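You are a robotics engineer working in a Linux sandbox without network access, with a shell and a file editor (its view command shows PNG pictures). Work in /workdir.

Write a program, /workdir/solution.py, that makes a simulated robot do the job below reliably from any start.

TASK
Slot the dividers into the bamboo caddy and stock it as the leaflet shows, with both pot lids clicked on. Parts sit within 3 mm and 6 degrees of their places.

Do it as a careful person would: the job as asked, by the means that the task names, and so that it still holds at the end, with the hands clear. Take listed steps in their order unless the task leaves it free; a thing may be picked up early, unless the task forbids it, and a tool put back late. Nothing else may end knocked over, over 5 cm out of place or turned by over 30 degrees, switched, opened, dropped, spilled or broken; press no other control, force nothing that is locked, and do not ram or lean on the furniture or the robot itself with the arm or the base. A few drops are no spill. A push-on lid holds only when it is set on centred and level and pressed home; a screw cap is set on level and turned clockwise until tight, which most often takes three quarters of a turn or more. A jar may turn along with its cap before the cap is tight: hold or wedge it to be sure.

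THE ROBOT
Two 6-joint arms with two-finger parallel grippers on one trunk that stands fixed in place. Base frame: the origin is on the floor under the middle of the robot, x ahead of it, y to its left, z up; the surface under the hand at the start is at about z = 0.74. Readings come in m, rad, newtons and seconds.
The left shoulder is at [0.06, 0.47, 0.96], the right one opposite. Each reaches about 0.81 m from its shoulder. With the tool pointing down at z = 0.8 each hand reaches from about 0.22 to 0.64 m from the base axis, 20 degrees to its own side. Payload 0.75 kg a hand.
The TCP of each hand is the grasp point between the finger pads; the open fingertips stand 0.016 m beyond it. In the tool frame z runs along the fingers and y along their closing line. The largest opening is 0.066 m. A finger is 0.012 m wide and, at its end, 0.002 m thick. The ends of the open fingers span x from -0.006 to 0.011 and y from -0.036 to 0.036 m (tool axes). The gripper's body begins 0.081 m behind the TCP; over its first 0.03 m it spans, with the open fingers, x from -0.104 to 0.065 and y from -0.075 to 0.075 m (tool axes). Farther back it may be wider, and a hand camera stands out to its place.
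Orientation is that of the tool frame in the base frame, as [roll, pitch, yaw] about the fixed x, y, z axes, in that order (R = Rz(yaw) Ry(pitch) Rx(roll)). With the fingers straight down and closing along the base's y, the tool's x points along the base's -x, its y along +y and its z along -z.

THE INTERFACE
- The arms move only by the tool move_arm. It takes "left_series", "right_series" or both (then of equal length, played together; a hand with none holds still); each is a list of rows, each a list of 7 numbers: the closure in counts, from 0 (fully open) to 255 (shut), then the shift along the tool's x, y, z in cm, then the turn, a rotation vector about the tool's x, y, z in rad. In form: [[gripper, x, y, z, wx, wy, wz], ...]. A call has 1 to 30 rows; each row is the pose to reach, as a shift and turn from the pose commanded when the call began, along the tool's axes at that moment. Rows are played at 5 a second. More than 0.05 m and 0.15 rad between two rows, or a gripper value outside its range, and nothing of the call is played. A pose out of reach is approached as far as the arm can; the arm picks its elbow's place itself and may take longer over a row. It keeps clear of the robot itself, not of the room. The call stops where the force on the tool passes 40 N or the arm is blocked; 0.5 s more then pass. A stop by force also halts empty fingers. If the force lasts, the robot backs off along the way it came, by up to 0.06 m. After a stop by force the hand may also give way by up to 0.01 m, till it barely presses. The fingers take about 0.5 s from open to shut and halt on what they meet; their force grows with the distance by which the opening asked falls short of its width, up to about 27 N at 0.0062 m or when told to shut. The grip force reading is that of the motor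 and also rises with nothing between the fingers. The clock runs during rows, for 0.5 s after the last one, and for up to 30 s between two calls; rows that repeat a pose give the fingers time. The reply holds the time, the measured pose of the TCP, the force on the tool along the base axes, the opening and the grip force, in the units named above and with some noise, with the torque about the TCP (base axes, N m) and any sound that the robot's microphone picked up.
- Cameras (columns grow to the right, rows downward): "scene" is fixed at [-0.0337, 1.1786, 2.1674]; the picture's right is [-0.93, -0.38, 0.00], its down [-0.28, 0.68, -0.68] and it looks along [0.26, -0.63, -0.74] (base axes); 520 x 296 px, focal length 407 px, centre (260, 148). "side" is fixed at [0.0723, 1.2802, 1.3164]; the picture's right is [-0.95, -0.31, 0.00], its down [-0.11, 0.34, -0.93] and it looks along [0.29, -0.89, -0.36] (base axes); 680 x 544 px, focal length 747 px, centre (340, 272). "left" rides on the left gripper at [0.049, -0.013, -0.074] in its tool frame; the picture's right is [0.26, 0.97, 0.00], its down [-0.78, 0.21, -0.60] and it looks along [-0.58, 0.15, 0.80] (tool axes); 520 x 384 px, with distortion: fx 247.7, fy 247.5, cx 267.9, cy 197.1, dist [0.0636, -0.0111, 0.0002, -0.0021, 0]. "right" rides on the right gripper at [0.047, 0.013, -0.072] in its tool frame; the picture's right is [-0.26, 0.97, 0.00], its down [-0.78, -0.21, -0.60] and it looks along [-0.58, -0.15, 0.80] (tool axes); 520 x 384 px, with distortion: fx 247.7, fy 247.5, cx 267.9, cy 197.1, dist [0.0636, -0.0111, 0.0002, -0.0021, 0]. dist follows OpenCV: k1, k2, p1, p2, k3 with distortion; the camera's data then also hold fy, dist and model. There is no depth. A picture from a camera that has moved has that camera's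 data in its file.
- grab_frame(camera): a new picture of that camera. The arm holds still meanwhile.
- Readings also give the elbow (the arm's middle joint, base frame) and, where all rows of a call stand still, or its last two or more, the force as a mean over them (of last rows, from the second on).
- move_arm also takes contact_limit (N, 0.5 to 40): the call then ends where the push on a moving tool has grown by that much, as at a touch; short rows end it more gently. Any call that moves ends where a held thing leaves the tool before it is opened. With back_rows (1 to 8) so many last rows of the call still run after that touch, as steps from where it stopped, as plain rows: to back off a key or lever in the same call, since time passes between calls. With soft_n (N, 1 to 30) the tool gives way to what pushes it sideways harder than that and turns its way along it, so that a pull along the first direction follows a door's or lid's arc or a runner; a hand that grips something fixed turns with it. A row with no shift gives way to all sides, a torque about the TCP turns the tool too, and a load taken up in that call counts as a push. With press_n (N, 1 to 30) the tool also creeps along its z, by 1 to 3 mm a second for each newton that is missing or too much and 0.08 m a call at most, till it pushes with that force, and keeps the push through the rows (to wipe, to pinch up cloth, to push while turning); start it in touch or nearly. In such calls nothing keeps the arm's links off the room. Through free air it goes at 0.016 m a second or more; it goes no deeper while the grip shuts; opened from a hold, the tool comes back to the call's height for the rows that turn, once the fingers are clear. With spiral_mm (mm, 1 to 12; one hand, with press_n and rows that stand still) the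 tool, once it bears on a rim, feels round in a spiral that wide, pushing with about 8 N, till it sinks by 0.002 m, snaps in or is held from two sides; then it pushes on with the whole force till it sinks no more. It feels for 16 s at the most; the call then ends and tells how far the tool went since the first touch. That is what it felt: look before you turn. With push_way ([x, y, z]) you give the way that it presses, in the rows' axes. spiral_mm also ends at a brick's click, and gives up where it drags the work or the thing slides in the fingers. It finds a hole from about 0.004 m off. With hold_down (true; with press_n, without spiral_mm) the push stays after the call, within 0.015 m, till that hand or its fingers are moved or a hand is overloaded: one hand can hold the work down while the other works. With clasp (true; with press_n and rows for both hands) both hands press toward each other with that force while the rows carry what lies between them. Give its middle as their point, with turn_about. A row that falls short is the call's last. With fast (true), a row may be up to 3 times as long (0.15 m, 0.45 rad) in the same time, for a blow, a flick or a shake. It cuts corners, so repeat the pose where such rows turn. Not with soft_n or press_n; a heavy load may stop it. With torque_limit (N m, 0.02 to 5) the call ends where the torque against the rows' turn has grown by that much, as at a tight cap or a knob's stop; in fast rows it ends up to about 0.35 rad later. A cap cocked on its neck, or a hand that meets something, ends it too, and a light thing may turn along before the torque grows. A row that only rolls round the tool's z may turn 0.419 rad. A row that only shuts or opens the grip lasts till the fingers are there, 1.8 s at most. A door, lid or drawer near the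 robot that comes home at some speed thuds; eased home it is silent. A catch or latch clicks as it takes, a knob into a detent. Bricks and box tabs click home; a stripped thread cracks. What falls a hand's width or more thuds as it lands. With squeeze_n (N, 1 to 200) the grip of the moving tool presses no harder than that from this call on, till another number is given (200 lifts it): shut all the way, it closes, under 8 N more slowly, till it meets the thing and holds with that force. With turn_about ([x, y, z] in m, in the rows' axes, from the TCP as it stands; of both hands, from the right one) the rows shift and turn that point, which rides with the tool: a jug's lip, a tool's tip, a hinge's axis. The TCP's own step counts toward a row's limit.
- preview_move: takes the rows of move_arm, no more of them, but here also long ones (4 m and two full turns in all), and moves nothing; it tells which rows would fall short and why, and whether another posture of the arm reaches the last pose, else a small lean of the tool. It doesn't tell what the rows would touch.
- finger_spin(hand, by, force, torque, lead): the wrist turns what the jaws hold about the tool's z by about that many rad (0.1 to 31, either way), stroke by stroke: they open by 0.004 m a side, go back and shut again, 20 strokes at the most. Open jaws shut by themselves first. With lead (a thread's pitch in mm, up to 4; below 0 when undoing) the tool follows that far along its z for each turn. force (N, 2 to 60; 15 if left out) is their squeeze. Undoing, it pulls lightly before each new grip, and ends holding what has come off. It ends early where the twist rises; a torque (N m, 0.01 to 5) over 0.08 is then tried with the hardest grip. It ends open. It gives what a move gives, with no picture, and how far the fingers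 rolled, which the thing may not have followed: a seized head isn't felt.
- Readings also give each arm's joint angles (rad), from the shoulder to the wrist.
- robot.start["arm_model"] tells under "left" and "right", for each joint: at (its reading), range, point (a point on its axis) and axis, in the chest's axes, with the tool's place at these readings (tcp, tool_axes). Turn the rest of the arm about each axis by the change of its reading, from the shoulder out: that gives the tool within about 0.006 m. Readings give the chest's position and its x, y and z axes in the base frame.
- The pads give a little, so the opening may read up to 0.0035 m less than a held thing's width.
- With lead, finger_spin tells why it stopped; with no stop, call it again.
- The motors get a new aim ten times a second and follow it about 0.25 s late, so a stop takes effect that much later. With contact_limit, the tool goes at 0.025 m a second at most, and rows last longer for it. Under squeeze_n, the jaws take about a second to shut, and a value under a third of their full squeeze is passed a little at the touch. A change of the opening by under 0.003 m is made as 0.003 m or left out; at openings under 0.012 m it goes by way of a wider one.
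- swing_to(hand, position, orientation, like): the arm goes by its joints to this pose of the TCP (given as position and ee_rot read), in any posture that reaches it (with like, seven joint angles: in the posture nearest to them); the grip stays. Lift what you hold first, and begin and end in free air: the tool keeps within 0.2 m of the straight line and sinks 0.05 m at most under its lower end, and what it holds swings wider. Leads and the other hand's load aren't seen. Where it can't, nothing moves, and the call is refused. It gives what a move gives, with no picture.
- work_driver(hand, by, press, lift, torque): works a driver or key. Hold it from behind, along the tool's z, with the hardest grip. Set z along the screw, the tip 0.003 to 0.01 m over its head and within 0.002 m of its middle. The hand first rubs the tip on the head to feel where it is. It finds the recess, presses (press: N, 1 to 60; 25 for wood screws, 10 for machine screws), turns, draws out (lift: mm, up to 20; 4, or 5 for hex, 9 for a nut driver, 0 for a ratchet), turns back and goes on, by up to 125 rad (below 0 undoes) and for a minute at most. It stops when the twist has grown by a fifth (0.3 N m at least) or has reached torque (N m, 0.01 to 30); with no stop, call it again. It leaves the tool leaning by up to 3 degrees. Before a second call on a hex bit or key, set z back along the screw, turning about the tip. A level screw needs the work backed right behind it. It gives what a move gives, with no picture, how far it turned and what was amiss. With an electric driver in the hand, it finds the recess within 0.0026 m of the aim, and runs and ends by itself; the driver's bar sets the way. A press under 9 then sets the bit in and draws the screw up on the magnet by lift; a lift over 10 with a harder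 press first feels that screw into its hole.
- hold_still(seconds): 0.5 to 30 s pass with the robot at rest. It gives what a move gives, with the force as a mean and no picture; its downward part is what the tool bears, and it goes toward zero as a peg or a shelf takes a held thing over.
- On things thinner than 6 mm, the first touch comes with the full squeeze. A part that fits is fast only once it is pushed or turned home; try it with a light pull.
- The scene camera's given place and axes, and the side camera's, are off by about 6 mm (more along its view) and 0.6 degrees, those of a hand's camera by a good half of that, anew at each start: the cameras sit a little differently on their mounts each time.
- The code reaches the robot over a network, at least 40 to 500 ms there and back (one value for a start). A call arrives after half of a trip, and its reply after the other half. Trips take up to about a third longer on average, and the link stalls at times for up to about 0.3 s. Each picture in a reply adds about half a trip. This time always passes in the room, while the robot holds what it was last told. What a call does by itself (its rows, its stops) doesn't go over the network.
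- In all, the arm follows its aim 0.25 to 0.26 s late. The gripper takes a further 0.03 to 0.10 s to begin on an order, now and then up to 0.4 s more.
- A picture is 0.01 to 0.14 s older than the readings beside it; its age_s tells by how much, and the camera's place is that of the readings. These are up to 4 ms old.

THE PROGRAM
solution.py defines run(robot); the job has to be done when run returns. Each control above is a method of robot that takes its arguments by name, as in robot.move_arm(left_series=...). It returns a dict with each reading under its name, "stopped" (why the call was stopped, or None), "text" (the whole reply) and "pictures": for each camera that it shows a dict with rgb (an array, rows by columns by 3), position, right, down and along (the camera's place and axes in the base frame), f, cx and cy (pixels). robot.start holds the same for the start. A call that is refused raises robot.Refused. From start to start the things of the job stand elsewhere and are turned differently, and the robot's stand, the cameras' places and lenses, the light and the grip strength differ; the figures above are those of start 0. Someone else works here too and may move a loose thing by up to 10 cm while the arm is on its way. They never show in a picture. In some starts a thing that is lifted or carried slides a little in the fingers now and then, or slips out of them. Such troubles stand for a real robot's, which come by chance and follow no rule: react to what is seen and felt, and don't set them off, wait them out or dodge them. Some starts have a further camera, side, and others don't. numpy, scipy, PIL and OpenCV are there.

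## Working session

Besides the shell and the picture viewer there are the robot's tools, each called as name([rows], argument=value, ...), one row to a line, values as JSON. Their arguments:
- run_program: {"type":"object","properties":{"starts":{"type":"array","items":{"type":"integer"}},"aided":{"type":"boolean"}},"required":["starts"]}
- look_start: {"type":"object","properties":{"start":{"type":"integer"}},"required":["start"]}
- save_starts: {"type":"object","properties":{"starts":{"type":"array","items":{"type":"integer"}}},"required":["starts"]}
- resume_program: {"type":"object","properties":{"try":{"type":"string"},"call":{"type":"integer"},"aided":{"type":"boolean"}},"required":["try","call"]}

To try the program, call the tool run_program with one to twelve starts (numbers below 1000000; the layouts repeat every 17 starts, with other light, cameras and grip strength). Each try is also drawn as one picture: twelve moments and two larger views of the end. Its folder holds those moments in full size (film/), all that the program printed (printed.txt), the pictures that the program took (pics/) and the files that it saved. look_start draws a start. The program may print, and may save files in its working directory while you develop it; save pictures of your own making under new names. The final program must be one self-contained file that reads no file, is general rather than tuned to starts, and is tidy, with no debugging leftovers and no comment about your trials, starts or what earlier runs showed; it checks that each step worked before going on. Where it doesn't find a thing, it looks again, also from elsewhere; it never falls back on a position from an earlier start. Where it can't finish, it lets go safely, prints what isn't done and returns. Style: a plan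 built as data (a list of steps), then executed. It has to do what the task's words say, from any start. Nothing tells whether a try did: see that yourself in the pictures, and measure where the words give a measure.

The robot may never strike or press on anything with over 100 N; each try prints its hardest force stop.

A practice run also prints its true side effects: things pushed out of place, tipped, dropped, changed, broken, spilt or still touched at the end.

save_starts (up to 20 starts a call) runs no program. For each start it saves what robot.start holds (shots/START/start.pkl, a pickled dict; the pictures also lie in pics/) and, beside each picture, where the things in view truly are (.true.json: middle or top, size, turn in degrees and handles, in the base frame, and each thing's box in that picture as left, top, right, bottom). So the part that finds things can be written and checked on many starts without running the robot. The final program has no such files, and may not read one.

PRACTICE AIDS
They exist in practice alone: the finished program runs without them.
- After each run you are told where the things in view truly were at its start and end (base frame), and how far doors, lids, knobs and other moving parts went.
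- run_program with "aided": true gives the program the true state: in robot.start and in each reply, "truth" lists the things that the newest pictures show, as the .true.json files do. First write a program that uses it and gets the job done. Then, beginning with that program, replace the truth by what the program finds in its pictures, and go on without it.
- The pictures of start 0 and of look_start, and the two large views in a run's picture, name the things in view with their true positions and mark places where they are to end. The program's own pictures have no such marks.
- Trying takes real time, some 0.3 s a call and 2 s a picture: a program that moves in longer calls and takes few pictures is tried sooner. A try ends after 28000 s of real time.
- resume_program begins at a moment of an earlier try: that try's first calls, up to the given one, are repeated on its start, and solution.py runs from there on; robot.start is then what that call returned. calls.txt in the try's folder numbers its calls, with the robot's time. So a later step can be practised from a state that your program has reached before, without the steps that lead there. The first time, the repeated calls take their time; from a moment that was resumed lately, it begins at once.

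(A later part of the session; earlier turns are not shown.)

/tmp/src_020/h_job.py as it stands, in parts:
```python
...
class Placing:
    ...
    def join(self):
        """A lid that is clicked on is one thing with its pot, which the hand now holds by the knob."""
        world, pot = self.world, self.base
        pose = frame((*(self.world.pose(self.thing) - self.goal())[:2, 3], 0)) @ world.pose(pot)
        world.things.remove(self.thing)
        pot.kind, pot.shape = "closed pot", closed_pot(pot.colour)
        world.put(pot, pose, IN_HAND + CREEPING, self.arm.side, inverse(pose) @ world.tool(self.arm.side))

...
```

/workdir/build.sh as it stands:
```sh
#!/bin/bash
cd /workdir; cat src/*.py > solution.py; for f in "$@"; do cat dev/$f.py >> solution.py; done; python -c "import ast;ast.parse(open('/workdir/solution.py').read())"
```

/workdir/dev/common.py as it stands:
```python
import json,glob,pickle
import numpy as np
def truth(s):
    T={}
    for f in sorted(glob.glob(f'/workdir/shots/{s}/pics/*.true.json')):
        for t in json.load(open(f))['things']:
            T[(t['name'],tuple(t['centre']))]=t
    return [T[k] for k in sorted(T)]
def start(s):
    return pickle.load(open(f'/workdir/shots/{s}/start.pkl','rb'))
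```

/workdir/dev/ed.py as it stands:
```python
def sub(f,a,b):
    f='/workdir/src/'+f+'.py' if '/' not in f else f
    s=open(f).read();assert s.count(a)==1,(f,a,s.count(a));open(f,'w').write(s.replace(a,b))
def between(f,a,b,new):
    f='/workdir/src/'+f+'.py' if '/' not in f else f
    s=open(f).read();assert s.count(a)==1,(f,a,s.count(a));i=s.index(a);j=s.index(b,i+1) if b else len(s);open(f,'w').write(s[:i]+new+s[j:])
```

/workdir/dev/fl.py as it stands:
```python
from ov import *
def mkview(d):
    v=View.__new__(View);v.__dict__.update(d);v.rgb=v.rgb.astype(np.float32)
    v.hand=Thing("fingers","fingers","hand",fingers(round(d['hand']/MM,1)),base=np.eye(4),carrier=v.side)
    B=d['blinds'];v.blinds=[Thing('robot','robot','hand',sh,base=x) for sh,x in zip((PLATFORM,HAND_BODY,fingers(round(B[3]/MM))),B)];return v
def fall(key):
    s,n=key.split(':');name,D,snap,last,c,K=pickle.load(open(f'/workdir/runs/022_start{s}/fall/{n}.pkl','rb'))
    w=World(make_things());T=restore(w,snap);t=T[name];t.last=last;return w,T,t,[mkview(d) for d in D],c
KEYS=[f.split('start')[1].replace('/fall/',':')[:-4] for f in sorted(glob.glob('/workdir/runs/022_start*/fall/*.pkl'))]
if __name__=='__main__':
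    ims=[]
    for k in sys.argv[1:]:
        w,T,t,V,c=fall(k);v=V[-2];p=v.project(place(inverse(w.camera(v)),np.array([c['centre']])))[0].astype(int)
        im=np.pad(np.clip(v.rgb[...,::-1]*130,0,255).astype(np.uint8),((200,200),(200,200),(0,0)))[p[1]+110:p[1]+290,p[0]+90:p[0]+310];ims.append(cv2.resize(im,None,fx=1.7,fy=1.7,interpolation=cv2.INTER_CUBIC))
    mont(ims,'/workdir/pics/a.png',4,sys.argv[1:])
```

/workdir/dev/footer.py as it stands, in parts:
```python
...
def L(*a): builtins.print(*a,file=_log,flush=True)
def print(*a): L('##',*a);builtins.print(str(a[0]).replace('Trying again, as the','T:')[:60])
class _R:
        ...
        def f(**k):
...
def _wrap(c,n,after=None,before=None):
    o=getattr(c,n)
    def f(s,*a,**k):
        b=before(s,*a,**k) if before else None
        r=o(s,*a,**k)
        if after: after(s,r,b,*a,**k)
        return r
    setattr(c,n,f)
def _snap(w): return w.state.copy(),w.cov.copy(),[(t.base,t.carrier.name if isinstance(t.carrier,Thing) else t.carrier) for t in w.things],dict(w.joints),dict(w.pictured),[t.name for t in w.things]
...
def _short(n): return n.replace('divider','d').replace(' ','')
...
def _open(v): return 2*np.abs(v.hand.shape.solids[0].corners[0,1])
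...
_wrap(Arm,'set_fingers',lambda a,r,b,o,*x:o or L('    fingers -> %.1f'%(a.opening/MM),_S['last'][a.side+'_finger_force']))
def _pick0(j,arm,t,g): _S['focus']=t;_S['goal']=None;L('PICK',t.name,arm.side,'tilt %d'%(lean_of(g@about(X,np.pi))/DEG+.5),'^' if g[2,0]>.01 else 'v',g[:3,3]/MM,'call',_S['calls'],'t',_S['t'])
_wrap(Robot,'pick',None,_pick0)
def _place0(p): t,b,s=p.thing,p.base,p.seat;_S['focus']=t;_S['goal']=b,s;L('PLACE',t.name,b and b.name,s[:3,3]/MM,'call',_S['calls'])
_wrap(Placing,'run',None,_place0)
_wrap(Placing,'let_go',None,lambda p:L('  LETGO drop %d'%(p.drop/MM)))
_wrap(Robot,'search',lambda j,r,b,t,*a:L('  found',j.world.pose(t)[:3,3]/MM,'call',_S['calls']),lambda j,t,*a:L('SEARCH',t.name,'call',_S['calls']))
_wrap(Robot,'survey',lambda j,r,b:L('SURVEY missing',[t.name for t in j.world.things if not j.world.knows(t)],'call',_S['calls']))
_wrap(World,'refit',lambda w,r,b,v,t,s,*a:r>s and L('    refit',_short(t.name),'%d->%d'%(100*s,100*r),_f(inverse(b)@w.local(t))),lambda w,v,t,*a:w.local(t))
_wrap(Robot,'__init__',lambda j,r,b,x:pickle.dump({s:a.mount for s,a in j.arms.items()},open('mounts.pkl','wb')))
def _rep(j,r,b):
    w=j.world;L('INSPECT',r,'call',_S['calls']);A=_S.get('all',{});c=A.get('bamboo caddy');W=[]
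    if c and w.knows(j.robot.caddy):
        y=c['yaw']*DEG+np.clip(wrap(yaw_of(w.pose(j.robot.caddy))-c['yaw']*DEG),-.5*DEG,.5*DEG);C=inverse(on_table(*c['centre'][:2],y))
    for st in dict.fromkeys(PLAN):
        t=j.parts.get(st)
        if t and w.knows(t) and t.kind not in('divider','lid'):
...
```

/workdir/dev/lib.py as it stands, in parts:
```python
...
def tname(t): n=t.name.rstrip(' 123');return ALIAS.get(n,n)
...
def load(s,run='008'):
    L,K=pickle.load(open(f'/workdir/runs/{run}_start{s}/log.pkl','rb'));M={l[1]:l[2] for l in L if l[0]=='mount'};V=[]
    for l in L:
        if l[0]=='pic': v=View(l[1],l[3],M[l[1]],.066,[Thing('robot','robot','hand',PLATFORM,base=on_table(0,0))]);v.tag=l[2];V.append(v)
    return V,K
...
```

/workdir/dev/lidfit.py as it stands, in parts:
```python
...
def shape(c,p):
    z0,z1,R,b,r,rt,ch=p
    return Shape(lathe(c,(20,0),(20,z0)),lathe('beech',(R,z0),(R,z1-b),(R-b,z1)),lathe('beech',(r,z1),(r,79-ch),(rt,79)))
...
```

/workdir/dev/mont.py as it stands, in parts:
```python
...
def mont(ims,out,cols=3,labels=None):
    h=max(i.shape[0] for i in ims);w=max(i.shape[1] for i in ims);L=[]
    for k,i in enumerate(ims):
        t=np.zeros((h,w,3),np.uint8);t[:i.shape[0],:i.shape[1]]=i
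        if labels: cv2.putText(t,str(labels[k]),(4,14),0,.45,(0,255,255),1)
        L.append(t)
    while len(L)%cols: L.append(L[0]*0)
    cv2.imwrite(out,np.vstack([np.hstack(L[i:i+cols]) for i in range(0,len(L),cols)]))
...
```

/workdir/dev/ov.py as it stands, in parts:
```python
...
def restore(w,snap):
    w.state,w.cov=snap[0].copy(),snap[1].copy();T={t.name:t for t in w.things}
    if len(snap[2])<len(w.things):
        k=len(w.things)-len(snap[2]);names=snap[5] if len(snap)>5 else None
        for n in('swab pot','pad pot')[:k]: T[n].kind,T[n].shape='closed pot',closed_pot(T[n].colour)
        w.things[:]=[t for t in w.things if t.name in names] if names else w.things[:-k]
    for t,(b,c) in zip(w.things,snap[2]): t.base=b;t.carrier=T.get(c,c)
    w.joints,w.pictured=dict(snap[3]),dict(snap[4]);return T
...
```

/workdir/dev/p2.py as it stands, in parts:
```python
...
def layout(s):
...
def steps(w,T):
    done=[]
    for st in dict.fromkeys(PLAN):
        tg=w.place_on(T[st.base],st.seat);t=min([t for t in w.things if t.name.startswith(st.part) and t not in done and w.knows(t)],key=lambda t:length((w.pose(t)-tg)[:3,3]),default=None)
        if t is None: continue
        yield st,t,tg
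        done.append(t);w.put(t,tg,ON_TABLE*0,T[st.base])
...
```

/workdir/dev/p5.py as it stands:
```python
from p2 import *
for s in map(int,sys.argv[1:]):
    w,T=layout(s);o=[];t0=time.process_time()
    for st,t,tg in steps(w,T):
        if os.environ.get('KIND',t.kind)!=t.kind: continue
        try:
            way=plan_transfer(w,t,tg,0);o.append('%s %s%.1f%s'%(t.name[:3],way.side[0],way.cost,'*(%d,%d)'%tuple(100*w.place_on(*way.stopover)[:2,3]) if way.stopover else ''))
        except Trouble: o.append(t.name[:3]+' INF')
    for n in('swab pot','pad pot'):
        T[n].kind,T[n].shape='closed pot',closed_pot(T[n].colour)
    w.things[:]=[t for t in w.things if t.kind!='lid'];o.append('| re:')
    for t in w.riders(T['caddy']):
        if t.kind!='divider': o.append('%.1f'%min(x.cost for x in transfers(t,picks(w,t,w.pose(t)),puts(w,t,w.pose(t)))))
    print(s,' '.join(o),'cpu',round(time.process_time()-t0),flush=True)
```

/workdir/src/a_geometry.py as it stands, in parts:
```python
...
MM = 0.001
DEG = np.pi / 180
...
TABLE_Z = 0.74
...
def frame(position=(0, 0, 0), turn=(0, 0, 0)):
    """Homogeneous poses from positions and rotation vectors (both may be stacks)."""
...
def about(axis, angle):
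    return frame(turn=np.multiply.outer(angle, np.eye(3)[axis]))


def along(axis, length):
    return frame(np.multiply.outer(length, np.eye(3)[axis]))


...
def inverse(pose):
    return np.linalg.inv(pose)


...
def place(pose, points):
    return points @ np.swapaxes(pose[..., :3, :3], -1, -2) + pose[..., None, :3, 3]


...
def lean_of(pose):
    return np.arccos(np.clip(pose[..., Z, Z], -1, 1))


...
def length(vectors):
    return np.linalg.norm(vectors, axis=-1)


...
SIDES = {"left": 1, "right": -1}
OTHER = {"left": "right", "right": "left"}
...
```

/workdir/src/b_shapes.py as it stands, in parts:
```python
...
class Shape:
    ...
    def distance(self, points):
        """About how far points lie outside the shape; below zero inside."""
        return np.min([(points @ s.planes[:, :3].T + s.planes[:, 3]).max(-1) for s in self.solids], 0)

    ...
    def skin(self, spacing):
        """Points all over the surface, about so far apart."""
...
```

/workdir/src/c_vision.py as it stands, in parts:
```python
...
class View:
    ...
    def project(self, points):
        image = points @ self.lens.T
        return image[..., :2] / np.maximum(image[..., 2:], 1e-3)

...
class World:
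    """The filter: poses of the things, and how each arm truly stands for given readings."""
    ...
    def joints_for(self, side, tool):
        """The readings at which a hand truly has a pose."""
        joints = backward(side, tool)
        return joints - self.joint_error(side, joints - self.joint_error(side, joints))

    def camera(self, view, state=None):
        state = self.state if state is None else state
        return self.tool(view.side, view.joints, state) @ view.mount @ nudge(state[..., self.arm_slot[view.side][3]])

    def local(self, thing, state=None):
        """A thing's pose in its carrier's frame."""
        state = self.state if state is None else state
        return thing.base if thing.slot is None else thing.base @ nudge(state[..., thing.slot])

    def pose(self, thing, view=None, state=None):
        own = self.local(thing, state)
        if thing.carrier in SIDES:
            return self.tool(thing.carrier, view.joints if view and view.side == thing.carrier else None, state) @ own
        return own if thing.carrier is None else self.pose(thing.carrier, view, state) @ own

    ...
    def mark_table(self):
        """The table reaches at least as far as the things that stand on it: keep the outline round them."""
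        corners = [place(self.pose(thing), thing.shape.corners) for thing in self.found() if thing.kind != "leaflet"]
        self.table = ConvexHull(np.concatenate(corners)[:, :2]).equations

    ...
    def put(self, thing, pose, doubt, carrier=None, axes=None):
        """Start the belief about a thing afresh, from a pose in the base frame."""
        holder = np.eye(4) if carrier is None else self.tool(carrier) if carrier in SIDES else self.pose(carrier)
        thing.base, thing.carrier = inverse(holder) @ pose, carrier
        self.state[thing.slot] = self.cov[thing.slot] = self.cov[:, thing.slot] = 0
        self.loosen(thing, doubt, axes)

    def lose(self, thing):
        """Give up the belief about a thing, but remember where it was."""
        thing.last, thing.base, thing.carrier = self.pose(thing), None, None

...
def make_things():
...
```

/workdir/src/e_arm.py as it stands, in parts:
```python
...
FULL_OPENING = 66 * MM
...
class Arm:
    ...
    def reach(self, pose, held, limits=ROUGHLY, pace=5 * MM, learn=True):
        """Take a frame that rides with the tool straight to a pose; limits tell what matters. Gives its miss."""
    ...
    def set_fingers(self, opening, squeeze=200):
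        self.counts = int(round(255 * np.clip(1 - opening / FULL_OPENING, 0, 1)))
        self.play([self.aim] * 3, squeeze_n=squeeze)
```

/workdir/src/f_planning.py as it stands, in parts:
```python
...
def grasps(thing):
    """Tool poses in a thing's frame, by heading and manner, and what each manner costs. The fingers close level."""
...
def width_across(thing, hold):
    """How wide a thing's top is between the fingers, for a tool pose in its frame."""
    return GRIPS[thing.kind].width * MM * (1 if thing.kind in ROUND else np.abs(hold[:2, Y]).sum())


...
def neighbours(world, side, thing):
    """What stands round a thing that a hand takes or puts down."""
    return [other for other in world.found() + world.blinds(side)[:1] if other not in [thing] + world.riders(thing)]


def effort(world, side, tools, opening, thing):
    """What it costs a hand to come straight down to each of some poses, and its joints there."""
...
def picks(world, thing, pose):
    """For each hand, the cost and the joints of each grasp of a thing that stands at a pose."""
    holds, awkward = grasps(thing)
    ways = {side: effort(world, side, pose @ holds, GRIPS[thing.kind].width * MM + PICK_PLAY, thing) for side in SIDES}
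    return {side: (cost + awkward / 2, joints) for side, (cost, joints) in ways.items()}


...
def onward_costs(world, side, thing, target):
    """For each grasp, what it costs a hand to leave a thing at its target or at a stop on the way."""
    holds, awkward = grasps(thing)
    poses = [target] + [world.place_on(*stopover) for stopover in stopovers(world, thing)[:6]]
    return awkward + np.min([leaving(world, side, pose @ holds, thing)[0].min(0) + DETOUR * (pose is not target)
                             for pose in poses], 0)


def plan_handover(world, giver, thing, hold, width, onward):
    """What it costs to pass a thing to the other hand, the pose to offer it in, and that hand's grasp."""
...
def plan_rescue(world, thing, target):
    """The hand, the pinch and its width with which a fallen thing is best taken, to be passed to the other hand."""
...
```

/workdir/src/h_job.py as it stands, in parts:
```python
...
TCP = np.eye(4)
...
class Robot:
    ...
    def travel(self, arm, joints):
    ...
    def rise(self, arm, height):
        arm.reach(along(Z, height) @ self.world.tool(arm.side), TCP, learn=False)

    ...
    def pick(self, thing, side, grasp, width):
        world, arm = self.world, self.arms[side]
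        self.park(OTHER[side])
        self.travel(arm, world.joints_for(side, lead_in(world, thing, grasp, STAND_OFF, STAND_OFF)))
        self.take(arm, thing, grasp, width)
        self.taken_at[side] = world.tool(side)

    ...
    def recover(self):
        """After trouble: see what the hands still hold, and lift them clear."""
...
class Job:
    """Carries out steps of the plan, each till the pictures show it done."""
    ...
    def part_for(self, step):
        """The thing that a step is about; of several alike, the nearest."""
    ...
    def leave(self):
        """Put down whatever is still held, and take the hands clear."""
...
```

```bash
cd /workdir/dev && sed -i 's/plan_transfer(w,t,tg,0)/plan_transfer(w,t,tg)/; s/min(x.cost for x in transfers(t,picks(w,t,w.pose(t)),puts(w,t,w.pose(t))))/transfer(t,picks(w,t,w.pose(t)),puts(w,t,w.pose(t))).cost/' p5.py && cat > p6.py <<'EOF'
from p2 import *
rng=np.random.default_rng(int(sys.argv[1]))
for s in map(int,sys.argv[1:]):
    w,T=layout(s);o=[];t0=time.process_time()
    for st,t,tg in steps(w,T):
        if os.environ.get('KIND',t.kind)!=t.kind: continue
        p0=w.pose(t)[:3,3]
        for k in range(200):
            lean=130 if t.kind=='lid' else 90
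            P=about(Z,rng.uniform(0,7))@about(X,lean*DEG)@frame(-t.shape.middle);P[:2,3]+=p0[:2]+rng.normal(size=2)*(.03+k*.0005);P[2,3]+=TABLE_Z-place(P,t.shape.corners)[:,2].min()
            if min(o_.shape.distance(place(inverse(w.pose(o_))@P,t.shape.skin(4*MM))).min() for o_ in neighbours(w,'left',t))>0: break
        w.put(t,P,FALLEN)
        try:
            side,hold,width=plan_rescue(w,t,tg);c,off,g=plan_handover(w,side,t,hold,width,onward_costs(w,OTHER[side],t,tg))
            o.append('%s %s%d h%.1f(%d,%d)'%(t.name[:3],side[0],180-lean_of(P@hold)/DEG,c,180-lean_of(off@hold)/DEG,180-lean_of(off@g)/DEG))
        except Trouble: o.append(t.name[:3]+' INF(%d,%d)'%tuple(100*P[:2,3]))
    print(s,' '.join(o),'cpu',round(time.process_time()-t0),flush=True)
EOF
python p6.py 0 1 2 3 > /tmp/f4.txt 2>&1 & python p6.py 4 5 6 7; wait; cat /tmp/f4.txt
```

```text
missing 4 pot lid
4 lon l0 h1.9(57,52) sho l0 h0.5(57,58) sho l0 h0.9(57,32) sho l0 h1.7(56,80) sha INF(72,4) con r0 h-0.7(55,61) sho INF(68,-2) lot r14 h-0.1(19,81) sho r0 h0.6(49,52) bat r0 h0.6(49,52) swa l14 h1.5(49,55) pad l0 h1.9(22,80) lid l48 h1.4(27,92) cpu 106
5 lon INF(16,11) sho l0 h3.3(54,56) sho l0 h3.1(57,32) sho INF(20,32) sha r0 h-0.7(27,64) con l15 h-0.1(69,52) sho l21 h-1.3(54,49) lot r30 h-1.6(52,46) sho INF(57,-4) bat r0 h1.7(27,64) swa l15 h1.7(25,68) pad l0 h1.2(22,90) lid l10 h0.9(49,58) lid l5 h-0.6(64,58) cpu 125
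6 lon l30 h-0.2(48,47) sho l0 h0.8(56,80) sho l0 h0.5(57,58) sho l15 h0.4(60,42) sha r14 h-1.8(42,46) con r15 h-0.1(32,79) sho r0 h0.6(27,94) lot r21 h0.1(47,64) sho r0 h-0.7(56,56) bat r0 h0.6(49,52) swa l14 h-0.5(39,44) pad l14 h-0.8(67,40) lid l5 h-0.6(64,58) lid l5 h-0.6(64,58) cpu 217
7 lon INF(18,-5) sho l0 h0.9(51,38) sho l0 h1.2(41,54) sho l0 h0.8(56,80) sha r0 h1.2(27,64) con r0 h0.9(27,94) sho r0 h0.1(27,86) lot r0 h-0.4(23,80) sho r0 h0.3(56,70) bat INF(55,-13) swa l0 h1.9(22,80) pad l14 h0.6(70,45) lid l28 h2.0(28,64) lid l10 h-0.9(49,48) cpu 80
0 lon INF(17,11) sho l0 h1.2(41,54) sho l0 h1.5(56,80) sho l0 h2.6(46,54) sha r0 h0.8(27,94) con r0 h-0.1(27,86) sho r0 h-0.6(23,80) lot r0 h-0.6(23,80) sho l15 h1.5(25,68) bat r0 h1.8(32,71) swa l14 h0.6(70,45) pad l0 h1.9(22,80) lid l5 h-0.3(56,49) lid l5 h1.2(64,58) cpu 127
1 lon INF(16,-10) sho l0 h2.2(57,58) sho l0 h2.2(57,58) sho INF(19,26) sha r0 h-2.1(49,40) con r0 h-1.9(49,52) sho r0 h-1.4(49,62) lot r0 h0.8(27,94) sho r0 h-0.0(27,64) bat r0 h1.7(27,64) swa l0 h-0.1(39,51) pad l33 h1.9(71,22) lid l5 h1.2(64,58) lid l5 h-0.6(56,57) cpu 91
2 lon INF(17,-3) sho l0 h1.2(41,54) sho l0 h1.1(51,39) sho l45 h-0.1(40,58) sha r30 h-0.4(21,68) con r0 h-0.5(23,80) sho r14 h-2.1(47,47) lot r0 h-2.2(49,40) sho r0 h0.8(56,56) bat r30 h1.6(22,76) swa l0 h1.1(25,67) pad l0 h1.8(22,90) lid l25 h0.1(25,68) lid l5 h-0.6(56,57) cpu 127
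3 lon l15 h0.8(32,54) sho l0 h0.9(51,38) sho l0 h2.0(57,52) sho l0 h2.0(57,52) sha r0 h-0.2(49,40) con r0 h1.1(81,75) sho r0 h-1.2(56,64) lot r0 h-0.1(27,86) sho l30 h0.1(49,58) bat r0 h0.9(56,56) swa l0 h1.9(22,80) pad l30 h0.6(62,59) lid l5 h0.8(60,93) lid l15 h0.9(51,56) cpu 86
```

```bash
cd /workdir/dev && python - <<'EOF'
from ed import *
F='/workdir/dev/footer.py'
sub(F,"def _pick0(j,arm,t,g): _S['focus']=t;_S['goal']=None;L('PICK',t.name,arm.side,","def _pick0(j,t,side,g,width): _S['focus']=t;_S['goal']=None;L('PICK',t.name,side,")
sub(F,"_wrap(Robot,'pick',None,_pick0)","""_wrap(Robot,'pick',None,_pick0)
_wrap(Robot,'hand_over',lambda j,r,b,*a:L('  HANDED call',_S['calls']),lambda j,t,*a:L('HANDOVER',t.name,'call',_S['calls']))
_tp=try_pose
def try_pose(w,t,V,pose,doubt,carrier):
    r=_tp(w,t,V,pose,doubt,carrier)
    if r>.3: L('    guess',_short(t.name),'F' if doubt is FALLEN else 'S' if carrier else 'T','%d'%(100*r),'lean %d'%(lean_of(w.pose(t))/DEG),place(w.pose(t),t.shape.middle[None])[0]/MM)
    return r
_id=identify
def identify(w,t,V,G,*a):
    if a:
        _S['k']=_S.get('k',0)+1;os.makedirs('fall',exist_ok=True);D=[]
        for v in V[:12]: d=dict(v.__dict__);d['rgb']=v.rgb.astype(np.float16);d['hand']=_open(v);d['blinds']=[b.base for b in v.blinds]+[w.openings[OTHER[v.side]]];D.append(d)
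        K=_S['truth'];pickle.dump((t.name,D,_snap(w),t.last,None,K['things'] if isinstance(K,dict) else K),open('fall/%d.pkl'%_S['k'],'wb'))
    return _id(w,t,V,G,*a)""")
EOF
cat > topple.py <<'EOF'

# ======== practice: lay each part down on its side first
PLAN=[PLAN[i] for i in(0,2,5,8,10,12)]
def _topple(job,step):
    R=job.robot;w=job.world;t=job.part_for(step);rng=np.random.default_rng(int(abs(w.pose(t)[0,3])*1e6));H=grasps(t)[0].reshape(-1,4,4);ways=picks(w,t,w.pose(t));best=(np.inf,)
    lean={'divider':40,'lid':100}.get(t.kind,55)*DEG;S=t.shape.skin(8*MM)
    for k in range(4000):
        P=about(Z,rng.uniform(0,7))@about(X,lean)@frame(-t.shape.middle);P[:2,3]+=rng.uniform((.27,-.45),(.5,.45));P[2,3]+=TABLE_Z+(.012 if t.kind=='lid' else .004)-place(P,S)[:,2].min()
        if (np.r_[P[:2,3],1]@w.table.T).max()>.03 or min(o.shape.distance(place(inverse(w.pose(o))@P,S)).min() for o in neighbours(w,'left',t))<.04-k*5e-6: continue
        for side in SIDES:
            c=ways[side][0].ravel();i=np.flatnonzero(c<6)
            if len(i):
                i=rng.choice(i,60);e=effort(w,side,P@H[i],.066,t)[0]+c[i]
                if e.min()<best[0]: best=(e.min(),side,H[i[e.argmin()]],P)
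        if best[0]<3+k*.005: break
    else: return
    _,side,g,P=best;arm=R.arms[side];R.pick(t,side,g,width_across(t,g));R.rise(arm,.02);tool=P@inverse(w.local(t))
    R.travel(arm,w.joints_for(side,along(Z,.04)@tool));arm.reach(tool,TCP);arm.set_fingers(FULL_OPENING);w.lose(t);R.rise(arm,.05);builtins.print('laid',t.name,_S['calls'])
_co=Job.carry_out
def _c(job,step):
    if step not in job.parts:
        try: _topple(job,step)
        except Trouble as e: builtins.print('topple',e);job.robot.recover()
    try: _co(job,step)
    except Trouble as e: builtins.print(e);job.leave()
Job.carry_out=_c
Job.inspect=lambda j:True
EOF
cd ..; ./build.sh footer topple
```

```text
(no output)
```

run_program(starts=[2,5], aided=true)

```text
start 2: the program ran to its end; ended at 2265 s after 1281 calls; force stops 0; side effects: none; picture: runs/023_start2/film.png
truly, at the start (base frame, m): bamboo caddy middle [0.327, -0.036, 0.762], turned 90.0 degrees; long divider middle [0.213, -0.028, 0.764], turned -86.0 degrees; short divider middle [0.239, 0.172, 0.764], turned -106.0 degrees; short divider middle [0.278, 0.161, 0.764], turned -106.0 degrees; short divider middle [0.316, 0.15, 0.764], turned -106.0 degrees; mini shampoo middle [0.206, -0.173, 0.785], turned -157.0 degrees; mini conditioner middle [0.479, -0.235, 0.785], turned -17.0 degrees; mini shower gel middle [0.328, -0.426, 0.785], turned -161.0 degrees; mini lotion middle [0.28, -0.237, 0.785], turned -170.0 degrees; swab pot middle [0.506, 0.373, 0.769], turned 62.0 degrees; cotton pad pot middle [0.333, 0.411, 0.769], turned 93.0 degrees; shower cap box middle [0.506, -0.104, 0.77], turned 121.0 degrees; bath cube box middle [0.353, -0.205, 0.77], turned 30.0 degrees; pot lid middle [0.414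, 0.21, 0.754], turned -16.0 degrees; pot lid middle [0.509, 0.092, 0.754], turned -112.0 degrees; slotted rest middle [0.278, 0.161, 0.748], turned -106.0 degrees
truly, at the end (base frame, m): bamboo caddy middle [0.326, -0.039, 0.762], turned 90.0 degrees; long divider middle [0.42, -0.364, 0.742], turned 169.0 degrees; short divider middle [0.238, 0.172, 0.764], turned -106.0 degrees; short divider middle [0.277, 0.161, 0.764], turned -106.0 degrees; short divider middle [0.326, -0.039, 0.766], turned 0.0 degrees; mini shampoo middle [0.206, -0.173, 0.785], turned -157.0 degrees; mini conditioner middle [0.3, -0.065, 0.793], turned 43.0 degrees; mini shower gel middle [0.328, -0.426, 0.785], turned -161.0 degrees; mini lotion middle [0.28, -0.237, 0.785], turned -170.0 degrees; swab pot middle [0.351, -0.115, 0.777], turned 83.0 degrees; cotton pad pot middle [0.333, 0.411, 0.769], turned 93.0 degrees; shower cap box middle [0.35, -0.066, 0.778], turned -90.0 degrees; bath cube box middle [0.353, -0.205, 0.77], turned 30.0 degrees; pot lid middle [0.414, 0.21, 0.754], turned -16.0 degrees; pot lid middle [0.443, -0.098, 0.754], turned -160.0 degrees
laid long divider 78
Trying again, as no hand can bring the long divider to its p
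Trying again, as no hand can bring the long divider to its p
Trying again, as no hand can bring the long divider to its p
Trying again, as no hand can bring the long divider to its p
Trying again, as no hand can bring the long divider to its p
Trying again, as no hand can bring the long divider to its p
Trying again, as no hand can bring the long divider to its p
Trying again, as no hand can bring the long divider to its p
the long divider could not be put in its place
laid short divider 1 108
laid conditioner 195
laid shower cap box 290
laid swab pot 381
laid lid 1 475
T: fingers missed the lid 1.
T: lid 1 doesn't go in.
T: lid 1 doesn't go in.
T: lid 1 doesn't go in.
T: lid 1 doesn't go in.
T: lid 1 doesn't go in.
T: lid 1 doesn't go in.
T: lid 1 doesn't go in.
the lid could not be put in its place
Not done: long divider on the caddy, lid on the swab pot
calls 1281 clock 2264.6 cpu 169 wall 1954

start 5: the program ran to its end; ended at 1416 s after 632 calls; force stops 0; side effects: none; picture: runs/023_start5/film.png
truly, at the start (base frame, m): bamboo caddy middle [0.409, 0.08, 0.762], turned -90.0 degrees; long divider middle [0.218, 0.014, 0.764], turned -82.0 degrees; short divider middle [0.249, 0.365, 0.764], turned -116.0 degrees; short divider middle [0.285, 0.348, 0.764], turned -116.0 degrees; short divider middle [0.321, 0.33, 0.764], turned -116.0 degrees; mini shampoo middle [0.314, -0.335, 0.785], turned -9.0 degrees; mini conditioner middle [0.369, -0.077, 0.785], turned -70.0 degrees; mini shower gel middle [0.518, 0.048, 0.785], turned 13.0 degrees; mini lotion middle [0.441, -0.14, 0.785], turned 171.0 degrees; swab pot middle [0.539, 0.155, 0.769], turned 53.0 degrees; cotton pad pot middle [0.29, 0.15, 0.769], turned -83.0 degrees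; shower cap box middle [0.507, -0.065, 0.77], turned -179.0 degrees; bath cube box middle [0.397, -0.221, 0.77], turned 85.0 degrees; pot lid middle [0.476, 0.31, 0.754], turned 150.0 degrees; pot lid middle [0.536, 0.233, 0.754], turned 176.0 degrees; slotted rest middle [0.218, 0.014, 0.748], turned -82.0 degrees
truly, at the end (base frame, m): bamboo caddy middle [0.41, 0.078, 0.762], turned -90.0 degrees; long divider middle [0.411, 0.078, 0.766], turned 90.0 degrees; short divider middle [0.247, 0.366, 0.764], turned -116.0 degrees; short divider middle [0.283, 0.349, 0.764], turned -116.0 degrees; short divider middle [0.411, 0.077, 0.766], turned -180.0 degrees; mini shampoo middle [0.314, -0.335, 0.785], turned -9.0 degrees; mini conditioner middle [0.435, 0.102, 0.793], turned 113.0 degrees; mini shower gel middle [0.518, 0.048, 0.785], turned 13.0 degrees; mini lotion middle [0.441, -0.14, 0.785], turned 171.0 degrees; swab pot middle [0.386, 0.156, 0.777], turned -86.0 degrees; cotton pad pot middle [0.29, 0.15, 0.769], turned -83.0 degrees; shower cap box middle [0.384, 0.102, 0.778], turned -90.0 degrees; bath cube box middle [0.397, -0.221, 0.77], turned 85.0 degrees; pot lid middle [0.476, 0.31, 0.754], turned 150.0 degrees; pot lid middle [0.386, 0.156, 0.813], turned 53.0 degrees; slotted rest middle [0.282, 0.349, 0.748], turned -116.0 degrees
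laid long divider 77
laid short divider 1 166
laid conditioner 262
laid shower cap box 348
laid swab pot 442
laid lid 2 536
The caddy is stocked and both lids are clicked on.
calls 632 clock 1416.0 cpu 97 wall 1050
```

```bash
cd /workdir/runs/023_start2; grep -n "PICK\|SEARCH\|HAND\|found\|##\|PLACE" log.txt | cut -c1-110 | head -70; awk '/PICK lid/{n++} n==2' log.txt | grep -v "reach\|guess" | head -60 | cut -c1-190
```

```text
20:PICK long divider right tilt 12 v [26.7 -0.0 43.5] call 57 t 116.2
32:SEARCH long divider call 78
38:  found [411.2 -388.3 740.6] call 88
39:## Trying again, as no hand can bring the long divider to its place.
40:## Trying again, as no hand can bring the long divider to its place.
41:## Trying again, as no hand can bring the long divider to its place.
42:## Trying again, as no hand can bring the long divider to its place.
43:## Trying again, as no hand can bring the long divider to its place.
44:## Trying again, as no hand can bring the long divider to its place.
45:## Trying again, as no hand can bring the long divider to its place.
46:## Trying again, as no hand can bring the long divider to its place.
47:PICK short divider 1 left tilt 12 ^ [-26.5 0.0 42.9] call 90 t 220.6
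59:SEARCH short divider 1 call 108
63:  found [353.5 291.4 742.4] call 116
64:PICK short divider 1 left tilt 90 v [33.5 12.0 18.0] call 116 t 273.6
73:HANDOVER short divider 1 call 128
88:  HANDED call 150
89:PLACE short divider 1 caddy [0.0 0.0 8.0] call 150
109:PICK conditioner right tilt 0 v [0.0 0.0 89.5] call 177 t 392.4
121:SEARCH conditioner call 195
127:  found [444.8 -192.4 757.2] call 204
128:PICK conditioner right tilt 90 ^ [-6.9 4.0 32.5] call 204 t 452.6
137:HANDOVER conditioner call 215
152:  HANDED call 241
153:PLACE conditioner caddy [-25.5 25.5 8.0] call 241
169:PICK shower cap box right tilt 12 ^ [-11.2 0.0 63.9] call 265 t 575.6
181:SEARCH shower cap box call 290
184:  found [463.8 -252.3 759.4] call 299
185:PICK shower cap box right tilt 90 ^ [-8.0 -0.0 28.5] call 299 t 663.1
194:HANDOVER shower cap box call 312
209:  HANDED call 334
210:PLACE shower cap box caddy [-25.5 -25.5 8.0] call 334
226:PICK swab pot left tilt 12 ^ [1.5 1.5 60.9] call 360 t 783.0
238:SEARCH swab pot call 381
245:  found [493.4 308.5 760.2] call 390
246:PICK swab pot left tilt 90 v [7.7 -2.1 31.5] call 390 t 846.8
255:HANDOVER swab pot call 402
271:  HANDED call 425
272:PLACE swab pot caddy [-76.5 -25.5 8.0] call 425
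289:PICK lid 1 left tilt 44 ^ [0.0 8.6 30.2] call 454 t 976.7
301:SEARCH lid 1 call 475
306:  found [446.3 430.2 749.6] call 484
307:PICK lid 1 left tilt 30 ^ [5.1 -2.9 31.4] call 484 t 1047.6
316:## Trying again, as the fingers missed the lid 1.
318:SEARCH lid 1 call 498
323:  found [436.2 412.7 766.9] call 508
324:PICK lid 1 left tilt 165 v [3.0 1.8 3.2] call 508 t 1094.2
333:HANDOVER lid 1 call 519
349:  HANDED call 541
350:PLACE lid 1 swab pot [0.0 0.0 51.0] call 541
423:## Trying again, as the lid 1 doesn't go in.
425:PLACE lid 1 None [440.0 -100.0 740.0] call 660
437:PICK lid 1 right tilt 0 v [0.0 0.0 30.5] call 674 t 1385.0
446:PLACE lid 1 swab pot [0.0 0.0 51.0] call 687
508:## Trying again, as the lid 1 doesn't go in.
510:PLACE lid 1 swab pot [0.0 0.0 51.0] call 781
583:## Trying again, as the lid 1 doesn't go in.
585:PLACE lid 1 swab pot [0.0 0.0 51.0] call 900
643:## Trying again, as the lid 1 doesn't go in.
645:PLACE lid 1 None [440.0 -100.0 740.0] call 986
656:PICK lid 1 right tilt 0 v [0.0 0.0 30.5] call 1001 t 1864.1
665:PLACE lid 1 swab pot [0.0 0.0 51.0] call 1016
729:## Trying again, as the lid 1 doesn't go in.
731:PLACE lid 1 swab pot [0.0 0.0 51.0] call 1101
785:## Trying again, as the lid 1 doesn't go in.
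787:PLACE lid 1 swab pot [0.0 0.0 51.0] call 1177
841:## Trying again, as the lid 1 doesn't go in.
843:PLACE lid 1 None [440.0 -100.0 740.0] call 1264
854:## Not done: long divider on the caddy, lid on the swab pot
PICK lid 1 left tilt 30 ^ [5.1 -2.9 31.4] call 484 t 1047.6
  look 68 l lid1=100 | err [3.8 -6.2 9.5] tilt 180 z [0.0 28.0]
  look 69 l lid1=95 | err [3.7 -6.2 9.4] tilt 180 z [0.0 28.0]
    trim 2
    fingers -> 0.0 17.4
## Trying again, as the fingers missed the lid 1.
SEARCH lid 1 call 498
  found [436.2 412.7 766.9] call 508
```

View /workdir/runs/023_start5/film.png

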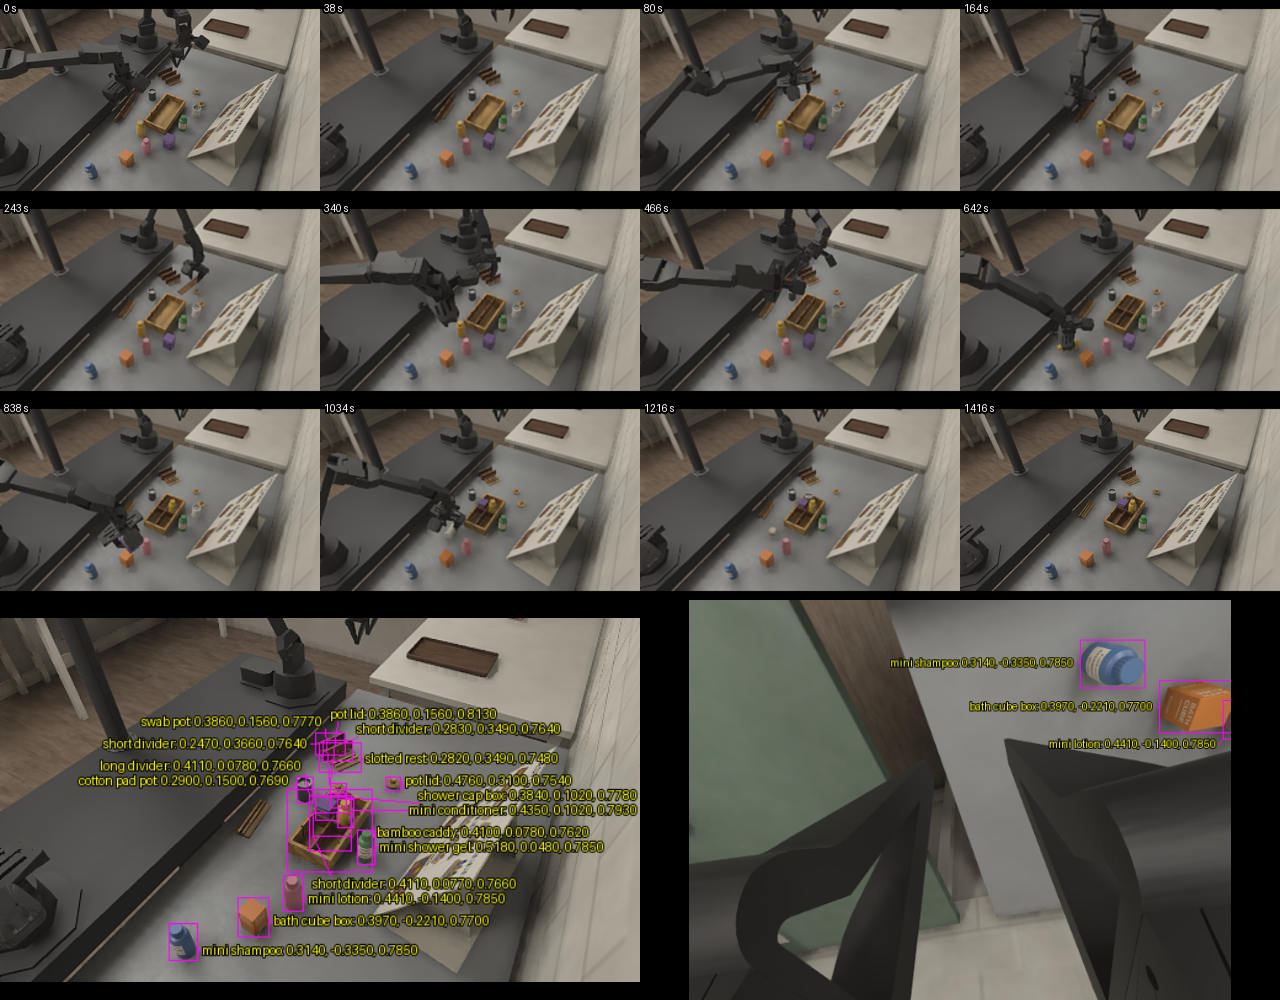

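```bash
cd /workdir/runs/023_start2; sed -n '32,38p;59,63p;121,127p;181,184p;238,288p;301,306p;318,323p' log.txt | grep -v "reach" | cut -c1-170; echo; grep -A12 "^SEARCH" ../023_start5/log.txt | grep "guess\|SEARCH" | cut -c1-70;  grep -B1 "LETGO" log.txt ../023_start5/log.txt | grep -o "look.*" | cut -c1-170 | grep -v lid1
```

```text
SEARCH long divider call 78
    guess longd T 46 lean 0 [461.8 -388.3 758.0]
    guess longd F 80 lean 77 [414.6 -371.1 744.6]
    guess longd F 54 lean 107 [406.5 -369.0 748.7]
    guess longd F 56 lean 89 [375.3 -362.8 741.5]
    guess longd F 59 lean 88 [384.0 -364.7 741.3]
  found [411.2 -388.3 740.6] call 88
SEARCH short divider 1 call 108
    guess shortd1 T 33 lean 0 [361.4 280.8 758.0]
    guess shortd1 F 77 lean 73 [361.6 275.9 747.2]
    guess shortd1 F 88 lean 90 [361.7 275.4 742.4]
  found [353.5 291.4 742.4] call 116
SEARCH conditioner call 195
    guess conditioner F 50 lean 81 [457.6 -233.0 756.7]
    guess conditioner F 86 lean 89 [458.2 -235.4 757.4]
    guess conditioner F 48 lean 81 [457.6 -233.0 756.8]
    guess conditioner F 85 lean 89 [458.2 -235.3 757.6]
    guess conditioner F 30 lean 127 [459.6 -236.7 765.2]
  found [444.8 -192.4 757.2] call 204
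SEARCH shower cap box call 290
    guess showercapbox T 37 lean 0 [456.9 -205.3 770.0]
    guess showercapbox F 89 lean 89 [464.0 -222.3 759.4]
  found [463.8 -252.3 759.4] call 299
SEARCH swab pot call 381
    guess swabpot F 87 lean 91 [465.2 301.6 759.5]
    guess swabpot F 85 lean 91 [464.1 301.3 759.4]
    guess swabpot F 86 lean 90 [464.2 301.3 759.8]
    guess swabpot F 87 lean 91 [465.2 301.5 759.7]
    guess swabpot F 31 lean 63 [460.4 304.6 767.7]
    guess swabpot F 37 lean 129 [462.0 303.7 766.0]
  found [493.4 308.5 760.2] call 390
PICK swab pot left tilt 90 v [7.7 -2.1 31.5] call 390 t 846.8
  look 53 l swabpot=100 | err [2.8 -6.5 -0.4] tilt 90 z [-7.0 47.0]
  look 54 l swabpot=98 | err [3.0 -6.4 -0.2] tilt 90 z [-7.0 47.0]
    trim 1
    fingers -> 38.6 12.3
HANDOVER swab pot call 402
  look 55 l swabpot=86 hand [-0.2 0.2 -0.1 0.5] | err [3.3 -6.3 -0.2] tilt 90 z [12.0 65.0]
  look 56 r swabpot=61 hand [-2.2 0.2 -1.5 5.4] | err [-1.4 -4.0 -1.6] tilt 125 z [224.0 298.0]
    refit swabpot 61->77 [-1.6 0.1 0.3 -0.0 -0.4 -0.0]
  look 57 l swabpot=77 hand [-2.4 0.1 1.1 2.6] | err [-0.3 -6.6 -0.5] tilt 125 z [224.0 298.0]
  look 58 r swabpot=56 hand [-1.9 0.0 0.6 2.7] | err [-0.6 -5.8 0.1] tilt 125 z [224.0 298.0]
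  look 59 r swabpot=58 hand [-1.7 0.0 0.4 2.7] | err [-0.7 -5.5 0.2] tilt 125 z [224.0 298.0]
    trim 1
    fingers -> 39.1 11.7
  HANDED call 425
PLACE swab pot caddy [-76.5 -25.5 8.0] call 425
  look 60 r swabpot=36 | rel [1.7 1.6 58.2 0.3 -0.1 0.1] hand [-0.0 0.0 -0.0 0.0] | err [-2.8 -5.2 0.6] tilt 178 z [66.0 125.0]
  look 61 l swabpot=73 | rel [3.4 1.5 59.1 0.2 -1.5 0.1] hand [1.8 -0.1 0.9 -1.5] | err [-3.3 -4.2 1.5] tilt 178 z [66.0 125.0]
    trim 2
    dip 6.2 went 6.2 [2 1 4]
  look 62 l swabpot=56 | rel [-0.7 0.1 25.9 0.7 1.6 -0.1] hand [0.5 0.3 -0.2 0.1] | err [-2.6 -4.3 0.2] tilt 179 z [34.0 93.0]
    trim 8
    refit swabpot 44->60 [-5.0 1.4 -1.6 1.3 4.6 -0.0]
  look 63 l swabpot=60 | rel [-5.3 1.1 2.0 0.8 4.9 -0.4] hand [-4.2 1.6 -2.6 4.5] | err [-1.9 -7.2 -1.8] tilt 179 z [12.0 71.0]
  LETGO drop 0
  look 64 r shampoo=33 swabpot=49 | rel [0.6 -0.6 -0.1 0.0 0.0 -0.4] | err [-2.5 -4.8 0.2] tilt 180 z [8.0 66.0]
  look 65 l swabpot=53 | rel [0.8 -0.5 -0.4 0.0 0.0 -0.4] | err [-2.7 -4.5 -0.1] tilt 180 z [8.0 66.0]
SEARCH lid 1 call 475
    guess lid1 T 61 lean 0 [447.5 431.2 754.2]
    guess lid1 F 66 lean 6 [447.8 430.9 763.5]
    guess lid1 F 56 lean 154 [444.4 430.7 753.6]
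    guess lid1 F 57 lean 140 [450.0 435.0 754.7]
  found [446.3 430.2 749.6] call 484
SEARCH lid 1 call 498
    guess lid1 F 51 lean 9 [437.0 413.3 762.1]
    guess lid1 F 68 lean 165 [438.6 415.3 753.3]
    guess lid1 F 50 lean 16 [436.9 413.9 761.9]
    guess lid1 F 36 lean 124 [439.3 409.5 756.2]
  found [436.2 412.7 766.9] call 508

SEARCH long divider call 77
    guess longd T 42 lean 0 [414.4 356.9 757.9]
    guess longd T 37 lean 0 [405.4 327.1 758.0]
    guess longd T 37 lean 0 [423.4 404.3 758.0]
    guess longd F 70 lean 92 [426.1 357.7 744.6]
    guess longd F 88 lean 86 [425.0 357.6 743.2]
SEARCH short divider 1 call 166
    guess shortd1 T 31 lean 0 [302.8 -120.1 758.0]
    guess shortd1 F 89 lean 86 [297.1 -126.1 743.2]
SEARCH conditioner call 262
    guess conditioner F 45 lean 80 [289.5 -206.5 756.2]
    guess conditioner F 78 lean 91 [287.6 -208.1 757.6]
    guess conditioner F 44 lean 80 [289.5 -206.5 756.1]
    guess conditioner F 80 lean 92 [287.6 -208.1 757.6]
    guess conditioner F 33 lean 61 [288.7 -209.1 763.2]
    guess conditioner F 79 lean 92 [287.8 -208.1 758.2]
SEARCH shower cap box call 348
    guess showercapbox T 46 lean 0 [410.0 -328.8 769.9]
    guess showercapbox T 41 lean 0 [410.1 -339.1 770.0]
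    guess showercapbox F 90 lean 89 [412.6 -334.0 760.3]
SEARCH swab pot call 442
    guess swabpot F 86 lean 90 [330.2 -95.4 760.5]
    guess swabpot F 90 lean 88 [330.1 -95.1 761.1]
SEARCH lid 2 call 536
    guess lid2 F 67 lean 10 [335.3 -92.0 763.8]
    guess lid2 F 47 lean 124 [340.0 -88.4 759.2]
    guess lid2 F 66 lean 2 [335.4 -91.4 764.2]
    guess lid2 F 71 lean 171 [335.6 -92.8 753.7]
    guess lid2 F 67 lean 6 [335.7 -91.2 764.7]
    guess lid2 F 68 lean 168 [335.2 -92.9 752.3]
    guess lid2 F 67 lean 9 [334.9 -92.0 764.5]
    guess lid2 F 36 lean 117 [340.7 -88.9 759.0]
look 18 l shortd1=90 | rel [-0.4 -0.2 0.9 0.0 -0.3 0.1] hand [-0.1 0.4 -1.0 -2.7] | err [-1.9 -5.1 1.0] tilt 1 z [8.0 45.0]
look 33 r conditioner=83 | rel [0.1 -0.0 4.4 -0.2 0.2 0.1] hand [-0.0 -0.2 1.8 0.4] | err [-2.1 -4.6 1.6] tilt 0 z [11.0 102.0]
look 48 r showercapbox=94 | rel [-0.7 0.4 4.4 -0.1 0.2 0.2] hand [-0.0 -0.3 0.0 0.7] | err [-2.1 -5.0 -0.4] tilt 180 z [13.0 73.0]
look 63 l swabpot=60 | rel [-5.3 1.1 2.0 0.8 4.9 -0.4] hand [-4.2 1.6 -2.6 4.5] | err [-1.9 -7.2 -1.8] tilt 179 z [12.0 71.0]
look 16 l longd=92 | rel [0.2 -0.2 -0.6 0.0 0.2 -0.2] hand [-1.8 -0.4 -0.4 0.5] | err [2.7 -1.9 -0.3] tilt 0 z [8.0 44.0]
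look 34 r shortd1=91 | rel [1.1 -0.5 1.0 -0.3 -0.5 -0.0] hand [-0.2 0.3 -0.0 0.3] | err [2.9 -1.3 1.2] tilt 0 z [8.0 45.0]
look 49 r conditioner=79 | rel [1.2 -0.6 1.3 -0.7 -1.2 0.1] hand [1.1 -0.7 -0.8 -0.8] | err [2.5 -1.2 -0.4] tilt 0 z [10.0 100.0]
look 64 r showercapbox=98 | rel [0.9 -0.3 4.6 -0.5 -0.5 0.1] hand [1.4 -0.1 -0.3 -1.3] | err [4.4 -0.2 -0.1] tilt 1 z [13.0 74.0]
look 79 r swabpot=91 | rel [0.2 0.9 3.6 1.6 0.4 -0.1] hand [0.0 -1.0 -0.9 -0.2] | err [2.8 -1.1 -0.1] tilt 3 z [10.0 71.0]
```

```bash
cd /workdir/dev && ls ../runs/023_start*/fall && cat >> fl.py <<'EOF'
def fall2(key):
    r,s,n=key.split(':');name,D,snap,last,c,K=pickle.load(open(f'/workdir/runs/{r}_start{s}/fall/{n}.pkl','rb'))
    w=World(make_things());T=restore(w,snap);t=T[name];t.last=last;w.mark_table()
    c=c or min([k for k in K or [] if k['name']==tname(t)],key=lambda k:length(np.array(k['centre'])-last[:3,3]),default=None)
    return w,T,t,[mkview(d) for d in D],c,K
EOF
cat > fl4.py <<'EOF'
from fl import *
ims=[];N=[];R=int(os.environ.get('R',50))
for k in sys.argv[1:]:
    w,T,t,V,c,K=fall2(k)
    for v in V[-4:]:
        p=v.project(place(inverse(w.camera(v)),np.array([c['centre'] if c else t.last[:3,3]])))[0];s=170/R
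        ims.append(cv2.warpAffine(np.clip(v.rgb[...,::-1]*140,0,255).astype(np.uint8),np.array([[s,0,170-s*p[0]],[0,s,140-s*p[1]]]),(340,280),flags=cv2.INTER_CUBIC));N.append(k)
mont(ims,'/workdir/pics/a.png',4,N)
EOF
python fl4.py 023:2:5 023:5:5 023:2:4 023:2:6
```

```text
../runs/023_start2/fall:
1.pkl
2.pkl
3.pkl
4.pkl
5.pkl
6.pkl
7.pkl

../runs/023_start5/fall:
1.pkl
2.pkl
3.pkl
4.pkl
5.pkl
6.pkl
```

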